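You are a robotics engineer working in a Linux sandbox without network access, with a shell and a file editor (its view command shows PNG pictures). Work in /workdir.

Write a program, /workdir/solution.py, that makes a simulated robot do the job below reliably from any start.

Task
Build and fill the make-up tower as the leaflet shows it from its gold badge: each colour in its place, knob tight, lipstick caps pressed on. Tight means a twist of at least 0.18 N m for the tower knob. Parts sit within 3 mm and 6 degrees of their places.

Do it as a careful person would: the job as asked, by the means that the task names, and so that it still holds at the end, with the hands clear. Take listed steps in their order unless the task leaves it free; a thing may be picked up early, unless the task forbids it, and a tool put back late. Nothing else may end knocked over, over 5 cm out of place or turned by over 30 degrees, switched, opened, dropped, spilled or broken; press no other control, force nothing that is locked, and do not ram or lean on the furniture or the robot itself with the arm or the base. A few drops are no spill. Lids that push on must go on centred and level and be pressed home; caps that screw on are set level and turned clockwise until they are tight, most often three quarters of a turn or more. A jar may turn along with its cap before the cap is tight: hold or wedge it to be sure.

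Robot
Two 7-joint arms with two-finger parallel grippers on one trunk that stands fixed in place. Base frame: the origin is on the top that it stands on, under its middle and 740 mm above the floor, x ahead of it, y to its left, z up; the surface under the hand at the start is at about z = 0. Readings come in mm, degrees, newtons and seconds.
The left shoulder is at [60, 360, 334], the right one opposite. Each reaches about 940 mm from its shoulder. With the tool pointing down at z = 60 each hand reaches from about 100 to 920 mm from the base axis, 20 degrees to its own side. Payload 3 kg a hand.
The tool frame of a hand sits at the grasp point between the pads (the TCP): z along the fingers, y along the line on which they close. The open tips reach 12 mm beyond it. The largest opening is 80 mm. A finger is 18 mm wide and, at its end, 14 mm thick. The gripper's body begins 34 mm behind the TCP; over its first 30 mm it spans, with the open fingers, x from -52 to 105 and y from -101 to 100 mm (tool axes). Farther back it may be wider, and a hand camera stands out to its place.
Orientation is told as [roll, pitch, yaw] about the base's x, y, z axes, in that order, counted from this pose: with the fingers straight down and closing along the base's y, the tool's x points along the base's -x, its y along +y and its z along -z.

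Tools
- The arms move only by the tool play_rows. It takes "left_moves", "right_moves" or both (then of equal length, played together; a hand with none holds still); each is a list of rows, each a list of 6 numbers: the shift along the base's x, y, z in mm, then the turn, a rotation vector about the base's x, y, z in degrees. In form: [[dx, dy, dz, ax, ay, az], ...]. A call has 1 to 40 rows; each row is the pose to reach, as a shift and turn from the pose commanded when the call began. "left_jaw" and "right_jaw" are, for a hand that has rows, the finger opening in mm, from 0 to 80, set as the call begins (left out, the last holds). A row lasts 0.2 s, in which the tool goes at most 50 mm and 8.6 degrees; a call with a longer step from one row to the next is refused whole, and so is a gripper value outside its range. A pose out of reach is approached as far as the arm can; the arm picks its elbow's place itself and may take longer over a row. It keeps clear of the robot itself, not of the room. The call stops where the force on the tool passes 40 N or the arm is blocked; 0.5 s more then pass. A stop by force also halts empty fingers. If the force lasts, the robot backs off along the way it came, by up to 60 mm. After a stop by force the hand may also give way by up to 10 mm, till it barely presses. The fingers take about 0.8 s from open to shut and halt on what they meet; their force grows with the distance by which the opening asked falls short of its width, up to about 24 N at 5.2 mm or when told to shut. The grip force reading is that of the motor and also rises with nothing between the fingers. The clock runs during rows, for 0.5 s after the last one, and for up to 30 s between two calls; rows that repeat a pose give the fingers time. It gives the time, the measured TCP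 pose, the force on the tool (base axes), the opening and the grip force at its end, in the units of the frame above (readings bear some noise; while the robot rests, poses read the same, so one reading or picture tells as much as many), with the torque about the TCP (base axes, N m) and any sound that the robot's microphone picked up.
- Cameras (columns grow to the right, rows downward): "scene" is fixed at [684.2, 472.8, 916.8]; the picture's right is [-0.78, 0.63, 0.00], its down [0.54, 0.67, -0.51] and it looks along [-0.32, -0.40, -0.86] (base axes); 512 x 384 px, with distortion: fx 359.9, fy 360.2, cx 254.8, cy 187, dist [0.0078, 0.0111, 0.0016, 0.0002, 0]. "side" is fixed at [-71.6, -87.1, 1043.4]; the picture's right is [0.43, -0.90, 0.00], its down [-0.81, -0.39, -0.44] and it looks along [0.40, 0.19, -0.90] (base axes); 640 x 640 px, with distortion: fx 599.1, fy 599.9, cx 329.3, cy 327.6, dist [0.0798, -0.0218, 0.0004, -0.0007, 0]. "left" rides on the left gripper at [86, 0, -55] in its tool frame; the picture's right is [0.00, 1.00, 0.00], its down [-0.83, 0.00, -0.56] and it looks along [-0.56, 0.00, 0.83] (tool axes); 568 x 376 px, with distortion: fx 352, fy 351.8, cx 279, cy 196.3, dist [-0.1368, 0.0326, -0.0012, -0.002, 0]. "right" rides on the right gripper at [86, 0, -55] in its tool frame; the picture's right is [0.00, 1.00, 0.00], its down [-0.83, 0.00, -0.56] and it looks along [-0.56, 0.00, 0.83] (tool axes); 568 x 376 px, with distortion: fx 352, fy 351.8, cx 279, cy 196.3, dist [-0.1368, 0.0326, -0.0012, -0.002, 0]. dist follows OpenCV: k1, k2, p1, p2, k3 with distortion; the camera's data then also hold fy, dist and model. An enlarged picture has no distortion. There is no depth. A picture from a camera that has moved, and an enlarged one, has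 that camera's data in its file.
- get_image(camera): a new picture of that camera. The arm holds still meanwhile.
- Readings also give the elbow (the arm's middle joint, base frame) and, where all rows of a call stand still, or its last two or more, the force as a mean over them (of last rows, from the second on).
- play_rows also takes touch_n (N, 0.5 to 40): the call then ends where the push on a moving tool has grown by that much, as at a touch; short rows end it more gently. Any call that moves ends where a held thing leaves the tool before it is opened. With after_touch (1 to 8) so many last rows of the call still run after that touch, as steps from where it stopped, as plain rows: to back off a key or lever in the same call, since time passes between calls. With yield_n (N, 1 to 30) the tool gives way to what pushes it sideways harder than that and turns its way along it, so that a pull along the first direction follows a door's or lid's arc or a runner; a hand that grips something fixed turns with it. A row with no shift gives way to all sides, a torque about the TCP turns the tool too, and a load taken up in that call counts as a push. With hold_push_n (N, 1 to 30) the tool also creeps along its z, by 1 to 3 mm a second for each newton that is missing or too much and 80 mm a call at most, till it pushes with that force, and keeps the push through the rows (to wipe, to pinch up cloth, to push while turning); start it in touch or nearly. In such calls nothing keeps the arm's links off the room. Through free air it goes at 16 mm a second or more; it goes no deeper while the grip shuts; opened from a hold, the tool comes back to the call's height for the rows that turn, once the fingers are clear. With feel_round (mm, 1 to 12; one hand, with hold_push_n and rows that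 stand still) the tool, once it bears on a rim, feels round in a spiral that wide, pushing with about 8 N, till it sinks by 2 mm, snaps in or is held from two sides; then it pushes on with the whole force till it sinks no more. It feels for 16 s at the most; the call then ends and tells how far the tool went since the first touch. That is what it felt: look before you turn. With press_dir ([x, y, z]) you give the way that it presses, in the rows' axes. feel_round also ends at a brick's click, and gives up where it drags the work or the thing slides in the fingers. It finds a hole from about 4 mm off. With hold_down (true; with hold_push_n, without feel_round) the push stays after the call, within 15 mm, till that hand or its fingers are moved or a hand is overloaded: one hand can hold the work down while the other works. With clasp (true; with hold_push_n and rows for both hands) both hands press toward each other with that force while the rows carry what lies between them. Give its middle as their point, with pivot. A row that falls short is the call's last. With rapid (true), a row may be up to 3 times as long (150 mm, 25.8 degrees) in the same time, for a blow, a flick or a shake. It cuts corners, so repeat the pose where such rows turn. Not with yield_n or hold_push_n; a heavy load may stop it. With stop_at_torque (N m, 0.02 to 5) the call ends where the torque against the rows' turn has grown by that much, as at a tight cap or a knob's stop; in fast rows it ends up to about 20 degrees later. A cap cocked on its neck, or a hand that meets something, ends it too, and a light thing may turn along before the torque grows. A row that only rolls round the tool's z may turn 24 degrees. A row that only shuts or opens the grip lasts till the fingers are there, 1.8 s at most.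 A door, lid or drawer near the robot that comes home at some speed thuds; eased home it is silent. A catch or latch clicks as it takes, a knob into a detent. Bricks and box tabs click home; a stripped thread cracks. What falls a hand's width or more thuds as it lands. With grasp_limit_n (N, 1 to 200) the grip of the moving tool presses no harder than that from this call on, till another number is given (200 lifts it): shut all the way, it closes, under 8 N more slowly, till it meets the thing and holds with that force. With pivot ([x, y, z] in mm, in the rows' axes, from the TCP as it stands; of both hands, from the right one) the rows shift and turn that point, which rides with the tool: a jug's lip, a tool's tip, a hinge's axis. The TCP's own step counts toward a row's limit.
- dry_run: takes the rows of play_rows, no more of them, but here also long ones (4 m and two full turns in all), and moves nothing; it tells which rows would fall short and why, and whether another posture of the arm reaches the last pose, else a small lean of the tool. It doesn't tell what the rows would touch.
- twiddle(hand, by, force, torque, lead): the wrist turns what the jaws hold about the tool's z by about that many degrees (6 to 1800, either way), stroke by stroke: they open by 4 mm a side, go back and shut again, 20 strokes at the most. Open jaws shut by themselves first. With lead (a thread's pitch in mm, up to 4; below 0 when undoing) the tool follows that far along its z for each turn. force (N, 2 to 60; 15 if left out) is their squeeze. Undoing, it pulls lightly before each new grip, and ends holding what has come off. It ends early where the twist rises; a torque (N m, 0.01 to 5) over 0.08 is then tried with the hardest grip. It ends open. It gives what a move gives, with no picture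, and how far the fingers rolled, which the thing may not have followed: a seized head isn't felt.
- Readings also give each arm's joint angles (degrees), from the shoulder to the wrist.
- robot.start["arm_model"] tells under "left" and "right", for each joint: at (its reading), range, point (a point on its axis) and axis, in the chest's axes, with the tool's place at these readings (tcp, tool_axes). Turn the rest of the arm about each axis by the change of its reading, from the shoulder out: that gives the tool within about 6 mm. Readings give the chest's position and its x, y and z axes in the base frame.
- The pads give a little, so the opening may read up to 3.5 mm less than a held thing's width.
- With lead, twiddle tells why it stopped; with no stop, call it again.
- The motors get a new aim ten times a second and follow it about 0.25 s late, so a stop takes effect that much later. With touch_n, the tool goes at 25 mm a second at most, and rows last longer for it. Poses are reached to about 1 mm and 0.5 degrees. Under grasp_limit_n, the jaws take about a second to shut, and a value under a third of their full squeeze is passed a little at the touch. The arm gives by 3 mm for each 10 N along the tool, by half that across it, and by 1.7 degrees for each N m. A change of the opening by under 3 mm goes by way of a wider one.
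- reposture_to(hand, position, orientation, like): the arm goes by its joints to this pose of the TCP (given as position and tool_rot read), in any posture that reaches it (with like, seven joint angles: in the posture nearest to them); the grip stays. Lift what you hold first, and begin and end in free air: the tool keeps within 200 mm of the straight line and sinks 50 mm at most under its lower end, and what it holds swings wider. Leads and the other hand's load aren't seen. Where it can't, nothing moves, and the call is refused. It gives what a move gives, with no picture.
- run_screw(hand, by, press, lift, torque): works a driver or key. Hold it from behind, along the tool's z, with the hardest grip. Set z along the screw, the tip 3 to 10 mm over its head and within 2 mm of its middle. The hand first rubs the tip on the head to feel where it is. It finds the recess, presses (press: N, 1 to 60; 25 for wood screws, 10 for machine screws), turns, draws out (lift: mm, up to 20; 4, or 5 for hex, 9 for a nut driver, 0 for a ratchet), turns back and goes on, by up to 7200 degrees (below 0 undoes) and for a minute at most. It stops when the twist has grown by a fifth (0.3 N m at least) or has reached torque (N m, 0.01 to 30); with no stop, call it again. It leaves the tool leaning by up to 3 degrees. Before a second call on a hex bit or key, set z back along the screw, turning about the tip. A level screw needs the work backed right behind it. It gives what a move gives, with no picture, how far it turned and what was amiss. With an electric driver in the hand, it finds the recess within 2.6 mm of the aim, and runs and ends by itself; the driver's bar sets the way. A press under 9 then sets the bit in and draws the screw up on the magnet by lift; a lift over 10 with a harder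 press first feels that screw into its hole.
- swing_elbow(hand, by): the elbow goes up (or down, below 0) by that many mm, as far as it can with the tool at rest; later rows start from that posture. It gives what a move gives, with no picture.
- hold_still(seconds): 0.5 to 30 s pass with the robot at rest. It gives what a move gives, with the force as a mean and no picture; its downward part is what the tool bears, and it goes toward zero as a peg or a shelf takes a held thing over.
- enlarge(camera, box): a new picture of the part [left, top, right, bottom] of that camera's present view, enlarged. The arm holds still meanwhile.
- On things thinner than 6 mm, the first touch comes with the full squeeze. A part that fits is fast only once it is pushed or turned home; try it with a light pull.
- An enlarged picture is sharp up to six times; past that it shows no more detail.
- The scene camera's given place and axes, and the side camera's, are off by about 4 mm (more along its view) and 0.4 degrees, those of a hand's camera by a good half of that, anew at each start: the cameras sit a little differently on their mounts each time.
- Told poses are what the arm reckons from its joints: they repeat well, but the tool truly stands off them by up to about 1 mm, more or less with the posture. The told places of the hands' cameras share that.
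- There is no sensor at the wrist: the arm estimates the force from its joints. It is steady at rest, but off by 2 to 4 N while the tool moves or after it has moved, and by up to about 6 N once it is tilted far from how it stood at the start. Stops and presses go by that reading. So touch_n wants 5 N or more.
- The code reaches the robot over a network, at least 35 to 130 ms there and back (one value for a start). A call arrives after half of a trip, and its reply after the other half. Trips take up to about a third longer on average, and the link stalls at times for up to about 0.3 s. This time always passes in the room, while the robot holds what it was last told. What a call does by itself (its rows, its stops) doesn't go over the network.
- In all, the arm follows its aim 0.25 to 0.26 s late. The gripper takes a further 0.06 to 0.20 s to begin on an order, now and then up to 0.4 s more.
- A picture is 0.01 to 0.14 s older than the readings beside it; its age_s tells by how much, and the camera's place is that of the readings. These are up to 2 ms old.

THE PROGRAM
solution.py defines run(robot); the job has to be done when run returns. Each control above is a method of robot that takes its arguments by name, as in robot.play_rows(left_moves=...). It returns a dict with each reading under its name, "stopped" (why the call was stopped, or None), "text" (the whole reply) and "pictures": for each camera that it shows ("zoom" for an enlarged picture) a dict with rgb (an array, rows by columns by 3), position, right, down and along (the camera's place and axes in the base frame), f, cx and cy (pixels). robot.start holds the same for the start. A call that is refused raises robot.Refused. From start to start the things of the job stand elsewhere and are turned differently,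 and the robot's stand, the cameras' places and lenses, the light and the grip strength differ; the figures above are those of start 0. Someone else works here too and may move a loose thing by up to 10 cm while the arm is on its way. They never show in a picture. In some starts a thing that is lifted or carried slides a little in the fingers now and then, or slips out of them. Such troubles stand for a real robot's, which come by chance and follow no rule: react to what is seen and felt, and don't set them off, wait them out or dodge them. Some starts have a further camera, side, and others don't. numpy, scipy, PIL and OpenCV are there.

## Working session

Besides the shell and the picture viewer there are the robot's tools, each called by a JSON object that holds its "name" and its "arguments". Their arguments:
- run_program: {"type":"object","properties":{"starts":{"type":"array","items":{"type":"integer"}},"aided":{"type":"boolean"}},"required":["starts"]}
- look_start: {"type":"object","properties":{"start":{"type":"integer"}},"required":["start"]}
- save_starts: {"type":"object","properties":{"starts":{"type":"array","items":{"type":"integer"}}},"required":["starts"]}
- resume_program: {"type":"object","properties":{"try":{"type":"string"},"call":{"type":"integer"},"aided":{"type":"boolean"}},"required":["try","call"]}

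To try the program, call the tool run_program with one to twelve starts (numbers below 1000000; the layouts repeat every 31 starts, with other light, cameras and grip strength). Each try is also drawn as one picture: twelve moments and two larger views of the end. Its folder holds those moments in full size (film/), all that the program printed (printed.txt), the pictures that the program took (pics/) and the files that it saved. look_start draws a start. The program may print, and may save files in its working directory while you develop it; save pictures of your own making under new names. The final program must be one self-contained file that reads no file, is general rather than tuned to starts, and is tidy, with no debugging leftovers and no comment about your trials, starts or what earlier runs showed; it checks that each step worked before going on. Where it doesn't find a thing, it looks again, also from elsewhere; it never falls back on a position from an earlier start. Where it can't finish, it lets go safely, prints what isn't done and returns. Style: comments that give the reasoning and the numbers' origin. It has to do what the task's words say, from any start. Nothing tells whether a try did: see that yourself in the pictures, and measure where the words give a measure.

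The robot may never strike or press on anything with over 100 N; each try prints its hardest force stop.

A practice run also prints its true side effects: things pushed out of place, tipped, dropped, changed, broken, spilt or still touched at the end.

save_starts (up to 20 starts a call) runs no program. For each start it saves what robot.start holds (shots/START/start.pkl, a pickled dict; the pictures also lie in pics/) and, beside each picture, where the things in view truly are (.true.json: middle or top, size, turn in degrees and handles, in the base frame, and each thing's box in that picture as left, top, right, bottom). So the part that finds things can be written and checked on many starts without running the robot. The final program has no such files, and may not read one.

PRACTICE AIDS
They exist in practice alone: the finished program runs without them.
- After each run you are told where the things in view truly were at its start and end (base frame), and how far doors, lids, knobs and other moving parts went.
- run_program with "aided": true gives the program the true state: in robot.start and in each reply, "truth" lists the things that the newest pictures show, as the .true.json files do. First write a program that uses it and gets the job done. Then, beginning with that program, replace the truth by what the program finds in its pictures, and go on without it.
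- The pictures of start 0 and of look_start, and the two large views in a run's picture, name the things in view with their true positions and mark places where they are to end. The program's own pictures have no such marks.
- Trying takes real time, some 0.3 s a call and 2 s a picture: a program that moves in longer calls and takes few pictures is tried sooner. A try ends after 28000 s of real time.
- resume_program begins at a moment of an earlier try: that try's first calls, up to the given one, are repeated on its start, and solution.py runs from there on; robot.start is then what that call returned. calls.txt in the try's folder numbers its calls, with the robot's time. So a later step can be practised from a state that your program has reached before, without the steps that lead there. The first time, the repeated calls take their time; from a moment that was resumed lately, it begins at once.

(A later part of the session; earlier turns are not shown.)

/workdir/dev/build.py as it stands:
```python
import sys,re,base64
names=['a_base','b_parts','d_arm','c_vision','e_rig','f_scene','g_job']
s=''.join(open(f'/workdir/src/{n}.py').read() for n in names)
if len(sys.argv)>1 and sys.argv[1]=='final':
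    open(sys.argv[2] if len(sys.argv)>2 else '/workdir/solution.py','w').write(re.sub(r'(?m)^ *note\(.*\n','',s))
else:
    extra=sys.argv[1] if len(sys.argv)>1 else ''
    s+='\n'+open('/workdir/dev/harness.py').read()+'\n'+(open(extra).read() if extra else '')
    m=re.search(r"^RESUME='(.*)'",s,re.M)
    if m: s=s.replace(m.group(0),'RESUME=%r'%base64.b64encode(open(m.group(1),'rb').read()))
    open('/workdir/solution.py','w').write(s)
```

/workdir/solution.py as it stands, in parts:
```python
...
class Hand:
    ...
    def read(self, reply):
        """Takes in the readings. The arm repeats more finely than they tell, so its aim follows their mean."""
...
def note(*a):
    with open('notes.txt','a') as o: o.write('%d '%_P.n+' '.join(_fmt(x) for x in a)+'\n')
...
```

```bash
cd /workdir; python3 dev/build.py final; sed -n 1,410p solution.py
```

```text
"""Builds and fills the make-up tower with two arms and their hand cameras.

The hand cameras survey the table. Each thing is a few boxes and cylinders, and is found by matching their edges
and colours to the pictures. The gold badge tells which way the tower faces. For each step of the leaflet the
program chooses a hand and a grip that are free at both ends, looks twice on each way down, lowers the part till
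it touches, and checks by sight or by pressing that it is home. Whatever has been moved, or has slipped out of
the fingers, is looked for again and fetched from where it is.
"""
import itertools
from collections import namedtuple
from contextlib import suppress
from copy import copy

import cv2
import numpy as np
from scipy.spatial.transform import Rotation

HANDS = ("left", "right")


class Trouble(Exception):
    """A step did not work out; whoever catches it tries again or gives up."""


class OutOfReach(Trouble):
    """A way was turned down before the arm moved."""


class Lost(Trouble):
    """A thing has to be looked for again."""

    def __init__(self, thing, why="isn't where it was"):
        super().__init__(f"the {NAMES.get(thing.kind, thing.kind)} {why}")
        self.thing = thing


# ---------------------------------------------------------------- poses and solids
# Poses are 4 x 4 matrices. Lengths are in mm, angles in degrees.

def shift(x=0.0, y=0.0, z=0.0):
    pose = np.eye(4)
    pose[:3, 3] = x, y, z
    return pose


def turn(x=0.0, y=0.0, z=0.0):
    """The turn by this rotation vector."""
    pose = np.eye(4)
    pose[:3, :3] = Rotation.from_rotvec([x, y, z], degrees=True).as_matrix()
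    return pose


def inverse(pose):
    return np.linalg.inv(pose)


def carried(pose, points):
    """The points, given in the pose's frame, in the outer frame."""
    return np.asarray(points, float) @ pose[:3, :3].T + pose[:3, 3]


def difference(start, goal):
    """Shift and rotation vector from start to goal, in the outer axes."""
    spin = Rotation.from_matrix(goal[:3, :3] @ start[:3, :3].T)
    return np.r_[goal[:3, 3] - start[:3, 3], spin.as_rotvec(degrees=True)]


def nudged(pose, change):
    """The counterpart of difference: the pose after that shift and turn."""
    moved = turn(*change[3:]) @ pose
    moved[:3, 3] = pose[:3, 3] + change[:3]
    return moved


def heading(pose):
    return np.degrees(np.arctan2(pose[1, 0], pose[0, 0]))


def slant(pose):
    """The angle between the pose's z and the vertical."""
    return np.degrees(np.arccos(np.clip(pose[2, 2], -1, 1)))


def upright(pose):
    return shift(*pose[:3, 3]) @ turn(z=heading(pose))


def apart(a, b):
    """The level distance between two poses."""
    return np.linalg.norm(a[:2, 3] - b[:2, 3])


def lies(pose):
    return 45 < slant(pose) < 135


def alike(a, b):
    return apart(a, b) < 8 and abs(slant(a) - slant(b)) < 45


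def unit(vectors):
    return vectors / (np.linalg.norm(vectors, axis=-1, keepdims=True) + 1e-12)


# A box, or a cylinder along its z. A cylinder may have a bore and a rounded upper edge.
Solid = namedtuple("Solid", "pose half paint round bore fillet", defaults=(False, 0.0, 0.0))


def cylinder(radius, low, high, paint=None, x=0.0, y=0.0, bore=0.0, fillet=0.0):
    half = np.array([radius, radius, (high - low) / 2])
    return Solid(shift(x, y, (low + high) / 2), half, paint, True, bore, fillet)


def box(xs, ys, zs, paint=None):
    spans = np.array([xs, ys, zs], float)
    return Solid(shift(*spans.mean(1)), np.abs(spans[:, 1] - spans[:, 0]) / 2, paint)


def placed(pose, solids):
    return [solid._replace(pose=pose @ solid.pose) for solid in solids]


def top(solid):
    return solid.pose[2, 3] + np.abs(solid.pose[2, :3]) @ solid.half


def fourfold(solids):
    return [solid for k in range(4) for solid in placed(turn(z=90 * k), solids)]


def distance(points, solid):
    """From each point to the solid's surface, below zero inside it."""
    local = (points - solid.pose[:3, 3]) @ solid.pose[:3, :3]
    if solid.round:
        radius = np.hypot(local[..., 0], local[..., 1])
        wall = np.maximum(radius - solid.half[0], solid.bore - radius if solid.bore else -np.inf)
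        out = np.stack([wall, np.abs(local[..., 2]) - solid.half[2]], -1)
    else:
        out = np.abs(local) - solid.half
    return np.linalg.norm(np.maximum(out, 0), axis=-1) + np.minimum(out.max(-1), 0)


def clearance(centres, radii, solids, enough=40.0):
    """The least gap between balls (the last but one axis) and solids, up to `enough`."""
    gap = np.full(centres.shape[:-2], enough)
    each = centres.reshape(-1, *centres.shape[-2:])
    low, high = each.min(0) - radii[:, None] - enough, each.max(0) + radii[:, None] + enough
    for solid in solids:
        extent = np.abs(solid.pose[:3, :3]) @ solid.half
        middle = solid.pose[:3, 3]
        near = ((middle + extent > low) & (middle - extent < high)).all(1)
        if near.any():
            gap = np.minimum(gap, (distance(centres[..., near, :], solid) - radii[near]).min(-1))
    return gap


def round_span(start, rays, radius):
    """Where rays enter and leave an endless cylinder about the z axis."""
    square = rays[:, 0] ** 2 + rays[:, 1] ** 2 + 1e-12
    middle = -(rays[:, :2] @ start[:2]) / square
    half = middle ** 2 - (start[:2] @ start[:2] - radius ** 2) / square
    half = np.where(half > 0, np.sqrt(np.abs(half)), -np.inf)
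    return middle - half, middle + half


def cast(origin, rays, solids):
    """For each ray, the number of the first solid that it meets (or -1) and the normal there."""
    depth, which = np.full(len(rays), np.inf), np.full(len(rays), -1)
    normals = np.tile([0.0, 0.0, 1.0], (len(rays), 1))
    for number, solid in enumerate(solids):
        towards = solid.pose[:3, 3] - origin
        along = rays @ towards
        near = np.flatnonzero(towards @ towards - along * np.abs(along) < solid.half @ solid.half)
        if not len(near):
            continue
        start, local = -towards @ solid.pose[:3, :3], rays[near] @ solid.pose[:3, :3] + 1e-12
        enter = (-np.sign(local) * solid.half - start) / local
        leave = (np.sign(local) * solid.half - start) / local
        if solid.round:
            enter[:, 1] = -np.inf
            enter[:, 0], leave[:, 0] = round_span(start, local, solid.half[0])
        face, first, last = enter.argmax(1), enter.max(1), leave.min(1)
        normal = -np.eye(3)[face] * np.sign(local)
        if solid.round:
            inside = np.zeros(len(near), bool)
            if solid.bore:
                opens, closes = round_span(start, local, solid.bore)
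                inside = (opens < first) & (first < closes)
                first = np.where(inside, closes, first)
            outward = unit((start + np.clip(first, 0, 1e4)[:, None] * local) * [1, 1, 0])
            normal = np.where(inside[:, None], -outward, np.where(face[:, None] == 0, outward, normal))
        hit = (0 < first) & (first < last) & (first < depth[near])
        depth[near[hit]], which[near[hit]] = first[hit], number
        normals[near[hit]] = normal[hit] @ solid.pose[:3, :3].T
    return which, normals, depth


# ---------------------------------------------------------------- the things
# Sizes are measured in close pictures. Each thing's frame lies at the middle of its foot.

POTS = ("black", "yellow", "green", "blue")
LIPSTICKS = ("purple", "pink", "orange", "red")
NAMES = {**{colour: colour + " pot" for colour in POTS}, **{colour: colour + " lipstick" for colour in LIPSTICKS}}
FLOOR, DECK = 14.0, 70.0  # the heights on which the fins and pots, and the tray, come to rest
RING, SOCKET, FIN_MIDDLE = 53.2, 40.1, 48.0  # distances from the tower's axis

JAR = [cylinder(15, 0, 3), cylinder(18.8, 3, 23, "white")]  # a pot without its lid; the foot is rounded
SHAPES = {
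    "base": [cylinder(83, 0, FLOOR, "white"), cylinder(87, 1.4, 24.2, "white", bore=83),
             box((-13, 13), (-13, 13), (FLOOR, DECK), "white"), box((-8, 8), (-8, 8), (DECK, 74.6), "white"),
             cylinder(3, 74.6, 90, "gold"),
             *fourfold([cylinder(23, FLOOR, 19, "white", RING / 2 ** 0.5, RING / 2 ** 0.5, bore=20.3),
                        *[box((13, 19), (1.75 * side, 4.75 * side), (FLOOR, 66), "white") for side in (-1, 1)],
                        *[box((76, 83), (1.75 * side, 4.75 * side), (FLOOR, 26), "white") for side in (-1, 1)]])],
    "fin": [box((-34, 34), (-1.5, 1.5), (0, 55), "fin")],
    "tray": [cylinder(57.1, 0.8, 5.6, "white", bore=11.9),
             *fourfold([box((8.35, 12), (-12, 12), (0.8, 5.6), "white"),
                        cylinder(13.9, 5.6, 22, "white", SOCKET, bore=11.3)])],
    "knob": [cylinder(12.5, 0, 3.5, "gold"), cylinder(8, 3.5, 18, "gold"), cylinder(13, 18, 36, "gold", fillet=2.5)],
    "cap": [cylinder(10.3, 0, 37, "gold", fillet=0.5)],
    **{colour: [*JAR, cylinder(19.6, 23, 33, colour, fillet=1.5)] for colour in POTS},
    **{colour: [cylinder(10, 0, 34, colour), cylinder(7.5, 34, 52, "gold"), cylinder(6, 52, 62, colour, fillet=4)]
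       for colour in LIPSTICKS},
    "black": [*JAR, cylinder(19.6, 23, 32.9, "black", fillet=1.5), cylinder(19.6, 32.9, 33, "shine", fillet=1.5)],
    "leaflet": placed(turn(y=-60), [box((0, 300), (-215, 215), (-6, 6))]),
    "fin rack": [box((-25, 25), (-65, 65), (0, 4), "pad"),  # the grooves' floor is in deep shade
                 *[box((-25, 25), (max(y - 14.5, -65), min(y + 14.5, 65)), (4, 16), "dark wood")
                   for y in range(-68, 69, 34)]],
    "wooden rack": [box((-95, 95), (-22, 22), (0, 15), "wood")],
}

# The leaflet's steps in their order. Angles count anticlockwise from the badge, as seen from above.
Seat = namedtuple("Seat", "kind anchor offset")
THREAD = 5.0  # so far over the tray the knob rests on its stud before it is turned
STEPS = [*[Seat("fin", "base", turn(z=angle) @ shift(FIN_MIDDLE, 0, FLOOR)) for angle in (0, 90, 180, 270)],
         *[Seat(colour, "base", turn(z=angle) @ shift(RING, 0, FLOOR))
           for colour, angle in zip(POTS, (45, 225, 135, 315))],
         Seat("tray", "base", shift(z=DECK)), Seat("knob", "tray", shift(z=6 + THREAD)),
         *[Seat(colour, "tray", turn(z=angle) @ shift(SOCKET, 0, 6))
           for colour, angle in zip(LIPSTICKS, (90, 180, 270, 0))],
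         *[Seat("cap", "tray", turn(z=angle) @ shift(SOCKET, 0, 6 + 34)) for angle in (90, 180, 270, 0)]]


def height_of(kind):
    return max(map(top, SHAPES[kind]))


def on_its_side(radius, length):
    return [turn(z=yaw) @ shift(z=radius) @ turn(x=90) @ shift(z=-length / 2) for yaw in range(0, 360, 8)]


def on_its_head(length):
    return [shift(z=length) @ turn(x=180)]


# The further ways in which a thing may rest after a fall. A cap on its head has its upright outline.
FALLEN = {"fin": [on_its_side(1.5, 55)], "cap": [on_its_side(10.3, 37)],
          "knob": [on_its_side(12.8, 36), on_its_head(36)],
          **{colour: [on_its_side(19.2, 33), on_its_head(33)] for colour in POTS},
          **{colour: [on_its_side(10, 62)] for colour in LIPSTICKS}}

# ---------------------------------------------------------------- the arms

DOWN = np.diag([-1.0, 1.0, -1.0, 1.0])  # the tool's axes at roll, pitch and yaw zero
CAMERA = shift(86, 0, -55) @ turn(y=-34.18) @ turn(z=90)  # the hand camera in the tool frame, as told
PAD = 3.5  # the pads run from 5 behind the TCP to 12 beyond it; this is their middle

# The post between the arms with its foot and bracket, measured in pictures.
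POST = [cylinder(50, 0, 50), cylinder(44, 50, 88), box((-125, 72), (-26, 26), (88, 104)),
        cylinder(27, 104, 118, None, -98), cylinder(16, 104, 1200)]


def tool_pose(position, yaw, lean=0.0):
    """Fingers down; a lean above zero lifts the camera's side of the hand."""
    return shift(*position) @ turn(z=yaw) @ turn(y=lean) @ DOWN


def beads(start, end, count, radius):
    return np.c_[np.linspace(start, end, count), np.full(count, radius)]


def hand_balls(opening):
    """Balls (x, y, z, radius) in the tool frame that fill the gripper.

    A finger is 14 thick at its pad and flares to 26 at 21 behind the TCP.
    """
    balls = [beads((x, -89, -46), (x, 89, -46), 15, 12) for x in (-8, 8)]
    balls += [beads((0, -72, -72), (0, 72, -72), 7, 30), beads((0, -72, -122), (0, 72, -122), 2, 22),
              beads((-39, 0, -57), (-39, 0, -76), 2, 16), beads((88, 0, -64), (88, 0, -64), 1, 22),
              beads((40, 0, -86), (60, 0, -78), 2, 10), beads((0, 0, -128), (0, 0, -215), 3, 47)]
    for side, x in itertools.product((-1, 1), (-7, 0, 7)):
        tip, knuckle = side * (opening / 2 + 12), side * (opening / 2 + 24)
        balls += [beads((x, tip, 10), (1.1 * x, knuckle, -21), 6, 2),
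                  beads((x, side * (opening / 2 + 2), 10), (1.1 * x, knuckle, -30), 2, 2)]
    return np.vstack(balls)


UPPER_ARM, FOREARM, HAND = 3, 11, 20  # the numbers of their first balls


class Arm:
    """The kinematics and bulk of one arm, from the model that the robot tells."""

    def __init__(self, model, chest):
        self.at = np.array(model["at"], float)
        self.low, self.high = np.array(model["range"], float).T
        self.points = carried(chest, model["point"])
        self.axes = unit(np.array(model["axis"]) @ chest[:3, :3].T)
        self.tool_at = shift(*carried(chest, model["tcp"]))
        axes = chest[:3, :3] @ np.array(model["tool_axes"]).T
        self.tool_at[:3, :3] = Rotation.from_matrix(axes).as_matrix()
        self.shoulder = shoulder = self.points[0]
        upper, elbow, wrist = self.points[2:5]
        forearm = wrist + self.axes[4] * ((elbow - wrist) @ self.axes[4])
        # The links are tubes of some 115 across; the joints' housings stand out along their axes.
        links = {1: [beads(shoulder - 72 * self.axes[1], shoulder + 72 * self.axes[1], 3, 58)],
                 2: [beads(shoulder, upper, 6, 60)[1:]],
                 3: [beads(elbow - 55 * self.axes[3], elbow + 55 * self.axes[3], 3, 58)],
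                 4: [beads(forearm, wrist, 7, 56)[:-1]],
                 5: [beads(wrist - 75 * self.axes[5], wrist + 10 * self.axes[5], 3, 52)]}
        self.link_of = np.concatenate([[k] * len(b) for k, rows in links.items() for b in rows])
        self.link_balls = np.vstack([b for rows in links.values() for b in rows])
        x, y = shoulder[:2]
        self.foot = [cylinder(74, 0, 25, None, x, y), cylinder(64, 25, 140, None, x, y),
                     cylinder(57, 140, 390, None, x, y),
                     box((x - 155, x), (y - 95, y + 95), (0, 25)), box((x - 130, x), (y - 65, y + 65), (25, 110))]

    def links(self, joints):
        """For rows of joint angles, how each link has moved from the model's posture."""
        angles = np.radians(joints - self.at)
        step = np.tile(np.eye(4), (len(joints), 1, 1))
        moves = [step.copy()]
        for axis, point, angle in zip(self.axes, self.points, angles.T):
            step[:, :3, :3] = Rotation.from_rotvec(angle[:, None] * axis).as_matrix()
            step[:, :3, 3] = point - step[:, :3, :3] @ point
            moves.append(moves[-1] @ step)
        return np.stack(moves, 1)

    def tool(self, joints):
        return self.links(joints)[:, 7] @ self.tool_at

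    def balls(self, joints, in_hand):
        """Centres and radii of the links' balls, followed by those given in the tool frame."""
        links = self.links(joints)
        moves = links[:, self.link_of]
        on_arm = np.einsum("nbij,bj->nbi", moves[..., :3, :3], self.link_balls[:, :3]) + moves[..., :3, 3]
        tool = links[:, 7] @ self.tool_at
        on_tool = in_hand[:, :3] @ tool[:, :3, :3].transpose(0, 2, 1) + tool[:, None, :3, 3]
        return np.concatenate([on_arm, on_tool], 1), np.r_[self.link_balls[:, 3], in_hand[:, 3]]

    def slack(self, joints):
        """How far the joints are from their nearest end."""
        return np.minimum(joints - self.low, self.high - joints).min(-1)

    def solve(self, poses, joints, rounds=40, wrap=True):
        """Joint angles for the poses by damped least squares from these, and which are reached."""
        joints = np.array(joints, float)
        low, high = self.low + 1.5, self.high - 1.5
        middle = (low[6] + high[6]) / 2
        low[6], high[6] = -np.inf, np.inf  # the last joint is wrapped into its range afterwards
        for k in range(rounds + 1):
            links = self.links(joints)
            tool = links[:, 7] @ self.tool_at
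            spin = Rotation.from_matrix(poses[:, :3, :3] @ tool[:, :3, :3].transpose(0, 2, 1))
            error = np.c_[(poses[:, :3, 3] - tool[:, :3, 3]) / 300, spin.as_rotvec()]
            if k == rounds:
                break
            axes = np.einsum("nkij,kj->nki", links[:, :7, :3, :3], self.axes)
            points = np.einsum("nkij,kj->nki", links[:, :7, :3, :3], self.points) + links[:, :7, :3, 3]
            slopes = np.concatenate([np.cross(axes, tool[:, None, :3, 3] - points) / 300, axes], 2)
            # The spare freedom keeps the elbow up and eases joints out of the last 15 degrees of their range.
            wish = np.radians(np.maximum(low + 15 - joints, 0) - np.maximum(joints - high + 15, 0))
            wish[:, 2] -= np.radians(joints[:, 2]) / 2
            wish *= 0.3 * (k < rounds - 4)
            # A joint that is pressed against its end leaves the work to the others.
            pull = np.einsum("nki,ni->nk", slopes, error)
            slopes[((joints <= low) & (pull < 0)) | ((joints >= high) & (pull > 0))] = 0
            rest = error - np.einsum("nki,nk->ni", slopes, wish)
            square = slopes.transpose(0, 2, 1) @ slopes + 1e-3 * np.eye(6)
            step = wish + (slopes @ np.linalg.solve(square, rest[..., None]))[..., 0]
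            step *= np.minimum(1, 0.4 / (np.abs(step).max(1, keepdims=True) + 1e-9))
            joints = np.clip(joints + np.degrees(step), low, high)
        if wrap:
            joints[:, 6] = (joints[:, 6] - middle + 180) % 360 - 180 + middle
        return joints, (np.linalg.norm(error, axis=1) < 1 / 300) & (self.slack(joints) > 1)

    def seeds(self, poses):
        """Starting angles: elbow up, and swung round to face each pose."""
        towards = poses[:, :3, 3] - 150 * poses[:, :3, 2] - self.shoulder
        joints = np.tile([0.0, 10, 0, 130, 0, 50, 0], (len(poses), 1))
        joints[:, 0] += np.degrees(np.arctan2(towards[:, 1], towards[:, 0])) * self.axes[0, 2]
        # The last joint starts so that the hand is already turned the right way round.
        reached = self.tool(joints)
        spin = Rotation.from_matrix(reached[:, :3, :3].transpose(0, 2, 1) @ poses[:, :3, :3]).as_quat()
        joints[:, 6] += np.degrees(2 * np.arctan2(spin[:, 2], spin[:, 3])) * (self.axes[6] @ self.tool_at[:3, 2])
        return joints

    def posture(self, pose):
        return self.solve(pose[None], self.seeds(pose[None]))[0][0]

    def track(self, joints, poses):
        """The postures that the robot takes along the poses. It turns its joints as little as it can."""
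        postures = [joints]
        for pose in poses:
            postures.append(self.solve(pose[None], postures[-1][None], 2, False)[0][0])
        return np.array(postures[1:])


# ---------------------------------------------------------------- pictures
```

```bash
cd /workdir; sed -n 410,735p solution.py; grep -n -i -E "\b(trial|start [0-9]|run [0-9]|debug|todo|earlier run|note\()" solution.py
```

```text
# Red, green and blue of faces that look up, in parts of the table's grey, as measured in pictures.
PAINTS = {"table": (0.85, 0.85, 0.85), "white": (1.6, 1.53, 1.43), "shine": (0.6, 0.6, 0.6), "pad": (0.25, 0.25, 0.25),
          "gold": (1.2, 0.93, 0.42), "fin": (1.6, 1.0, 0.94), "wood": (1.3, 0.9, 0.6), "dark wood": (0.8, 0.55, 0.4),
          "black": (0.5, 0.5, 0.5), "yellow": (1.87, 1.57, 0.6), "green": (1.13, 1.43, 1.08),
          "blue": (0.92, 1.13, 1.47), "purple": (0.8, 0.46, 0.8), "pink": (1.5, 0.9, 1.04),
          "orange": (1.55, 0.87, 0.52), "red": (1.3, 0.45, 0.46), None: (np.nan,) * 3}


def tint(colours):
    """Hue and strength of colours, whatever their brightness, as complex numbers."""
    red, green, blue = np.moveaxis(np.log(np.asarray(colours) + 0.03), -1, 0)
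    return (red - blue) / 2 ** 0.5 + 1j * (red + blue - 2 * green) / 6 ** 0.5


def likeness(colours, paint):
    """From 0 to 1, how much the colours look like the paint. Shine and blur weaken a hue but keep it."""
    seen = tint(colours)
    if paint in ("white", "black"):
        return np.clip((0.25 - np.abs(seen)) / 0.1, 0, 1)
    wanted = tint(PAINTS[paint])
    seen = seen * np.conj(wanted) / abs(wanted)
    strong = np.clip(2.5 * seen.real / abs(wanted) - 0.5, 0, 1)
    return strong * np.exp(-(seen.imag / (0.03 + 0.2 * np.abs(seen))) ** 2)


def table_grey(rgb):
    """The table's colour. Whatever the camera's cast, it is the least warm of the large surfaces."""
    sample = rgb[::4, ::4].reshape(-1, 3) + 1.0
    hues = tint(sample)
    plain = np.abs(hues - np.percentile(hues.real, 25) - 1j * np.median(hues.imag)) < 0.22
    return np.median(sample[plain] if plain.any() else sample, 0)


def camera_pose(data):
    pose = shift(*data["position"])
    pose[:3, :3] = Rotation.from_matrix(np.column_stack([data["right"], data["down"], data["along"]])).as_matrix()
    return pose


class Picture:
    """One picture of a hand camera, in parts of the table's grey. `riders` are the fingers and their load."""

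    def __init__(self, data, grey, camera, riders):
        self.camera, self.riders = camera, riders
        self.focal = np.array([data["f"], data.get("fy", data["f"])])
        self.centre = np.array([data["cx"], data["cy"]])
        self.lens = np.array(data.get("dist", np.zeros(5)), float)
        self.size = np.array(data["rgb"].shape[1::-1])
        self.colours = cv2.GaussianBlur((data["rgb"] / grey).astype(np.float32), (0, 0), 0.7)

    def without(self, count):
        """The same picture, with the last so many riders no longer taken to hide anything."""
        bare = copy(self)
        bare.riders = self.riders[:-count]
        return bare

    def pixels(self, points, camera=None):
        camera = self.camera if camera is None else camera
        local = (points - camera[:3, 3]) @ camera[:3, :3]
        x, y = np.moveaxis(np.clip(local[..., :2] / np.maximum(local[..., 2:], 1), -1.5, 1.5), -1, 0)
        k1, k2, p1, p2, k3 = self.lens
        square = x * x + y * y
        radial = 1 + square * (k1 + square * (k2 + square * k3))
        bent = np.stack([x * radial + 2 * p1 * x * y + p2 * (square + 2 * x * x),
                         y * radial + 2 * p2 * x * y + p1 * (square + 2 * y * y)], -1)
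        return bent * self.focal + self.centre

    def inside(self, pixels, margin=3):
        return ((pixels > margin) & (pixels < self.size - 1 - margin)).all(-1)

    def at(self, pixels, image=None):
        """The colours, or another image's values, at a table of pixels."""
        return cv2.remap(self.colours if image is None else image, pixels.astype(np.float32), None,
                         cv2.INTER_LINEAR, borderMode=cv2.BORDER_REPLICATE)

    def cover(self, solids):
        """An image that is one where the fingers or these solids are."""
        image = np.zeros(self.size[::-1], np.float32)
        for solid in [*self.riders, *solids]:
            rim = np.exp(2j * np.pi * np.arange(12) / 12) if solid.round else (1 + 1j) * 1j ** np.arange(4)
            corners = np.c_[np.tile(np.c_[rim.real, rim.imag], (2, 1)), np.repeat([-1, 1], len(rim))] * solid.half
            corners = carried(solid.pose, corners)
            if ((corners - self.camera[:3, 3]) @ self.camera[:3, 2] > 20).all():
                cv2.fillConvexPoly(image, cv2.convexHull(self.pixels(corners).astype(np.int32)), 1)
        return cv2.dilate(image, np.ones((5, 5)))

    def shows(self, points, others=()):
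        """Which of the points are in the picture and not hidden."""
        eye = self.camera[:3, 3]
        hidden = cast(eye, unit(points - eye), [*self.riders, *others])[2] < np.linalg.norm(points - eye, axis=1)
        return self.inside(self.pixels(points)) & ~hidden

    def strange(self, points, paint, others):
        """How much each point shows the paint although nothing known has it there; below zero if it doesn't."""
        eye, solids, pixels = self.camera[:3, 3], [*self.riders, *others], self.pixels(points)
        which, _, depth = cast(eye, unit(points - eye), solids)
        known = np.array([solid.paint in (paint, None) for solid in solids] + [False])[which]
        level = likeness(self.colours, paint) * (self.colours.max(-1) < 0.6 if paint == "black" else 1)
        seen = self.at(pixels[None], cv2.GaussianBlur(level.astype(np.float32), (0, 0), 4))[0]
        return (seen - 0.3) * (self.inside(pixels) & (depth > np.linalg.norm(points - eye, axis=1)) & ~known)


# ---------------------------------------------------------------- matching shapes to pictures

def edges(solid, eye, spacing):
    """Rows of point, direction and the way to the rounded corner, along the solid's edges."""
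    def line(start, end):
        count = max(3, round(np.linalg.norm(end - start) / spacing))
        points = start + np.outer((np.arange(count) + 0.5) / count, end - start)
        return np.c_[points, np.tile(unit(end - start), (count, 1)), np.zeros((count, 3))]

    rows, (radius, _, half) = [], solid.half
    if solid.round:
        eye = carried(inverse(solid.pose), eye)
        for wall, z in itertools.product([radius, solid.bore][:1 + bool(solid.bore)], (-half, half)):
            angles = np.linspace(0, 2 * np.pi, round(2 * np.pi * wall / spacing), endpoint=False)
            out = np.c_[np.cos(angles), np.sin(angles), 0 * angles]
            sunk = -0.29 * solid.fillet * (z > 0) * (out + [0, 0, 1])  # a quarter round's middle
            rows.append(np.c_[wall * out + [0, 0, z], np.cross([0, 0, 1], out), sunk])
        for side in (-1, 1) if np.hypot(*eye[:2]) > radius else ():
            angle = np.arctan2(eye[1], eye[0]) + side * np.arccos(radius / np.hypot(*eye[:2]))
            limb = radius * np.array([np.cos(angle), np.sin(angle), 0])
            rows.append(line(limb - [0, 0, half], limb + [0, 0, half - solid.fillet]))
    else:
        for corner, axis in itertools.product(itertools.product((-1, 1), repeat=3), range(3)):
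            if corner[axis] < 0:
                start = solid.half * corner
                rows.append(line(start, start * (1 - 2 * np.eye(3)[axis])))
    rows = np.vstack(rows).reshape(-1, 3, 3) @ solid.pose[:3, :3].T
    rows[:, 0] += solid.pose[:3, 3]
    return rows


class Outline:
    """The edges of a shape that a picture should show, and the step in colour across each.

    Looking for that very step keeps a match off shadows and off the other side of a thin wall.
    """

    def __init__(self, picture, shape, pose, others, camera=None):
        camera = picture.camera if camera is None else camera
        eye, solids = camera[:3, 3], placed(pose, shape)
        depth = np.linalg.norm(pose[:3, 3] - eye)
        spacing = max(1 + max(solid.half.max() for solid in shape) / 35, 2.5 * depth / picture.focal[0])
        rows = [edges(solid, eye, spacing) for solid in solids]
        owner = np.repeat(np.arange(len(rows)), [len(r) for r in rows])
        points, directions, sunk = np.moveaxis(np.vstack(rows), 1, 0)
        across = unit(np.cross(points - eye, directions))
        solids += [*others, *picture.riders]
        paints = np.array([PAINTS[solid.paint] for solid in solids] + [PAINTS["table"]])
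        sides, own = [], []
        for side in (-0.2, 0.2):
            which, normals, _ = cast(eye, unit(points + side * across - eye), solids)
            # Upright faces get about half the light, and what lies behind an edge is in its shade.
            shade = (0.55 + 0.45 * normals[:, 2].clip(0)) * np.where((which == owner) | (which < 0), 1, 0.87)
            sides.append(paints[which] * shade[:, None])
            own.append(which == owner)
        step = np.nan_to_num(sides[1] - sides[0])
        pixels = picture.pixels(points + sunk, camera)
        along = unit(picture.pixels(points + sunk + 0.1 * directions, camera) - pixels)
        normals = along[:, ::-1] * [-1, 1]
        scale = ((picture.pixels(points + sunk + across, camera) - pixels) * normals).sum(1)
        size = np.linalg.norm(step, axis=1)
        keep = (own[0] | own[1]) & (size > 0.2) & picture.inside(pixels)
        self.picture, self.count = picture, keep.sum()
        self.points = carried(inverse(pose), (points + sunk)[keep])
        self.normals = (normals * np.sign(scale)[:, None])[keep]
        self.scale = np.abs(scale[keep])  # pixels to a mm
        # Shadows change the brightness but not the hue, so a step in hue is trusted where there is one.
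        hue = step - step.mean(1, keepdims=True)
        sought = hue + (step - hue) * np.clip(1.5 - np.linalg.norm(hue, axis=1, keepdims=True) / 0.14, 0.05, 1)
        self.step = sought[keep] / (sought * step)[keep].sum(1, keepdims=True)
        self.weights = np.minimum(size[keep], 0.8)
        self.inward = np.where(own[1], 1.0, -1.0)[keep]
        self.paints = np.array([solid.paint for solid in shape], object)[owner[keep]]

    def found(self, spots, half):
        """The steps across the edges (the last axis but one of `spots`), in parts of those expected."""
        found = ((self.picture.at(spots + half) - self.picture.at(spots - half)) * self.step).sum(-1)
        return np.where(self.paints == "shine", np.abs(found), found)  # shine may be light or dark

    def agreement(self, poses, width):
        """For each pose, the weighted sum of the steps that are found within `width` mm."""
        pixels = self.picture.pixels(self.points @ poses[:, :3, :3].transpose(0, 2, 1) + poses[:, None, :3, 3])
        half = self.normals * np.maximum(width * self.scale, 1.3)[:, None]
        return np.clip(self.found(pixels, half) / 0.5, -1, 1) @ self.weights

    def painted(self, pose, paint):
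        """The likeness to the paint just inside the edges that should have it."""
        pixels = self.picture.pixels(carried(pose, self.points))
        pixels += self.normals * (self.inward * np.maximum(self.scale, 2))[:, None]
        return likeness(self.picture.at(pixels[None])[0], paint)[self.paints == paint]

    def measure(self, pixels, reach):
        """How far from these pixels the steps lie within `reach` mm, and how sure each is."""
        span = np.maximum(reach * self.scale, 1.5)[:, None]
        offsets = np.linspace(-1, 1, 21) * span
        found = self.found(pixels + offsets.T[..., None] * self.normals, self.normals * np.maximum(span / 8, 0.8)).T
        best = (found * np.exp(-0.5 * (offsets / span) ** 2)).argmax(1)
        rows = np.arange(len(best))
        for _ in range(3):  # the nearer steps were favoured; this climbs to the chosen one's peak
            best = np.clip(best, 1, 19)
            best += np.sign(found[rows, best + 1] - found[rows, best - 1]).astype(int) * (
                np.maximum(found[rows, best + 1], found[rows, best - 1]) > found[rows, best])
        inner = np.clip(best, 1, 19)
        before, peak, after = (found[rows, inner + k] for k in (-1, 0, 1))
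        fine = np.clip(0.5 * (before - after) / np.minimum(before - 2 * peak + after, -1e-6), -1, 1)
        sure = np.clip(peak / 0.2, 0, 1) ** 2 * (best == inner) * self.weights
        return offsets[rows, inner] + fine * span[:, 0] / 10, sure


def outlines(pictures, shape, pose, others):
    middle = carried(pose, [0, 0, 15])
    near = [solid for solid in others if distance(middle, solid) < 250]
    found = [Outline(picture, shape, pose, near) for picture in pictures]
    return [outline for outline in found if outline.count >= 12]


def changed(pose, frame, change):
    """The pose after a shift and turn in the frame's axes, about the frame's origin."""
    return frame @ shift(*change[:3]) @ turn(*change[3:]) @ inverse(frame) @ pose


ON_TABLE = (20, 20, 0, 0, 0, 20)  # how far a standing thing may be off: x, y, z and the turns about them


def fit(pictures, shape, pose, others=(), spread=ON_TABLE, reaches=(3, 1.5, 0.7), camera_spread=(0,) * 6):
    """Moves a shape, and the camera on its mount if that has a spread, till the edges match.

    The spreads are the errors to be expected: in level axes that are turned with the shape, and in the camera's.
    """
    frame = upright(pose)
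    spread = np.r_[spread, camera_spread].astype(float)
    free, change = np.flatnonzero(spread), np.zeros(12)
    near = [solid for solid in others if distance(pose[:3, 3], solid) < 250]

    def state(change):
        return changed(pose, frame, change[:6]), shift(*change[6:9]) @ turn(*change[9:])

    for reach in reaches:
        trials = [state(change + 0.05 * np.eye(12)[k]) for k in free]
        now, mount = state(change)
        slopes, offsets, weights = [], [], []
        for picture in pictures:
            outline = Outline(picture, shape, now, near, picture.camera @ mount)
            if outline.count < 12:
                continue
            pixels = picture.pixels(carried(now, outline.points), picture.camera @ mount)
            offset, sure = outline.measure(pixels, reach)
            moves = [picture.pixels(carried(p, outline.points), picture.camera @ m) - pixels for p, m in trials]
            # A pixel's noise and the shape's own error make one unit; neighbours err alike, so that
            # a picture counts as some twenty measurements.
            error = np.hypot(0.4, (0.15 + reach / 6) * outline.scale)
            slopes.append((np.stack(moves, 1) * outline.normals[:, None]).sum(-1) / 0.05 / error[:, None])
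            offsets.append(offset / error)
            weights.append(sure * 20 / max(outline.weights.sum(), 20))
        if not slopes:
            break
        slopes, offsets, weights = np.vstack(slopes), np.concatenate(offsets), np.concatenate(weights)
        step, prior = np.zeros(len(free)), spread[free] ** -2.0
        for tolerance in (9, 4, 2, 1.5, 1.5):
            weighted = slopes.T * weights / (1 + ((offsets - slopes @ step) / tolerance) ** 2)
            step = np.linalg.solve(weighted @ slopes + np.diag(prior), weighted @ offsets - prior * change[free])
        change[free] += step
    return state(change)


def match(pictures, shape, pose, others=(), paint=None):
    """From 0 to 1, how well the two best pictures show the shape there; None if none can tell."""
    scores = []
    for outline in outlines(pictures, shape, pose, others):
        score = outline.agreement(pose[None], 0.6)[0] / (outline.weights.sum() + 2)
        if paint:
            colour = outline.painted(pose, paint)
            score *= min(1, 1.6 * colour.mean()) if len(colour) > 5 else 0.5
        scores.append(score)
    return np.mean(sorted(scores)[-2:]) if scores else None


def disc(radius, step):
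    line = np.arange(-(radius // step), radius // step + 1) * step
    return np.array([(x, y, 0) for x in line for y in line if np.hypot(x, y) <= radius])


def search(pictures, shape, poses, shifts, others, step):
    """Of the poses, each tried with all the shifts, which lie a step apart, the one that fits best."""
    best, best_score = poses[0], -np.inf
    for pose in poses:
        trials = np.tile(pose, (len(shifts), 1, 1))
        trials[:, :3, 3] += carried(turn(z=heading(pose)), shifts)
        seen = outlines(pictures, shape, pose, others)
        if seen:
            scores = sum(o.agreement(trials, 0.7 * step) for o in seen) / sum(o.weights.sum() + 5 for o in seen)
            if scores.max() > best_score:
                best, best_score = trials[scores.argmax()], scores.max()
    return best


def settle(pictures, shape, poses, radius, others, step=1.5, spread=ON_TABLE):
    """A search and a fit. Long edges outweigh short ones till they are matched, so it is done twice."""
    for _ in range(1 if all(solid.round for solid in shape) else 2):
        pose = search(pictures, shape, poses, disc(radius, step), others, step)
        poses = [fit(pictures, shape, pose, others, spread, reaches=(1.4 * step, 1.2, 0.7))[0]]
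    return poses[0]


def tumble(pictures, shape, place, middle, others):
    """The best pose at any angle for a shape that has its middle within some 15 mm of the place."""
    for widest, angle, radius, step in ((180, 20, 15, 3), (16, 8, 4.5, 1.5)):
        tilts = [turn(*tilt * turn(z=yaw)[:3, 0]) for tilt in range(0, widest + 1, angle)
                 for yaw in np.linspace(0, 360, 1 + int(360 / angle * np.sin(np.radians(tilt))), endpoint=False)]
        shifts = np.vstack([disc(radius, step) + [0, 0, z] for z in np.arange(-radius, radius + 1, step)])
        pose = search(pictures, shape, [place @ tilt @ inverse(middle) for tilt in tilts], shifts, others, step)
        place = pose @ middle
    return fit(pictures, shape, pose, others, (10, 10, 10, 10, 10, 10))[0]


NARROWEST = 448.0  # the table reaches so far to each side at least, for the arms' feet stand on it
CELL = 4.0  # of the table's map, which reaches as far as the arms do
MAP = np.stack(np.meshgrid(np.arange(-180, 900, CELL), np.arange(-900, 900, CELL), indexing="ij"), -1)


class Overview:
    """Pictures laid over each other on a map of the table, to tell where to look for a thing."""

651:        trials = [state(change + 0.05 * np.eye(12)[k]) for k in free]
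660:            moves = [picture.pixels(carried(p, outline.points), picture.camera @ m) - pixels for p, m in trials]
699:        trials = np.tile(pose, (len(shifts), 1, 1))
700:        trials[:, :3, 3] += carried(turn(z=heading(pose)), shifts)
703:            scores = sum(o.agreement(trials, 0.7 * step) for o in seen) / sum(o.weights.sum() + 5 for o in seen)
705:                best, best_score = trials[scores.argmax()], scores.max()
825:            trials = [shift(*spot) @ pose for pose in poses]
826:            pictures = nearest(self.pictures, trials[0], 3)
827:            pose = settle(pictures, shape, trials[::2], 28 + radius / 4, others, 2.2 + radius / 60)
```

```bash
cd /workdir; python3 dev/build.py final; cp solution.py /tmp/final_039.py; rm -rf /tmp/src_039; cp -r src /tmp/src_039; python3 -c "import ast;ast.parse(open('solution.py').read())"; grep -c "note(" solution.py; grep -n -E "open\(|pickle|truth" solution.py
```

```text
0
```

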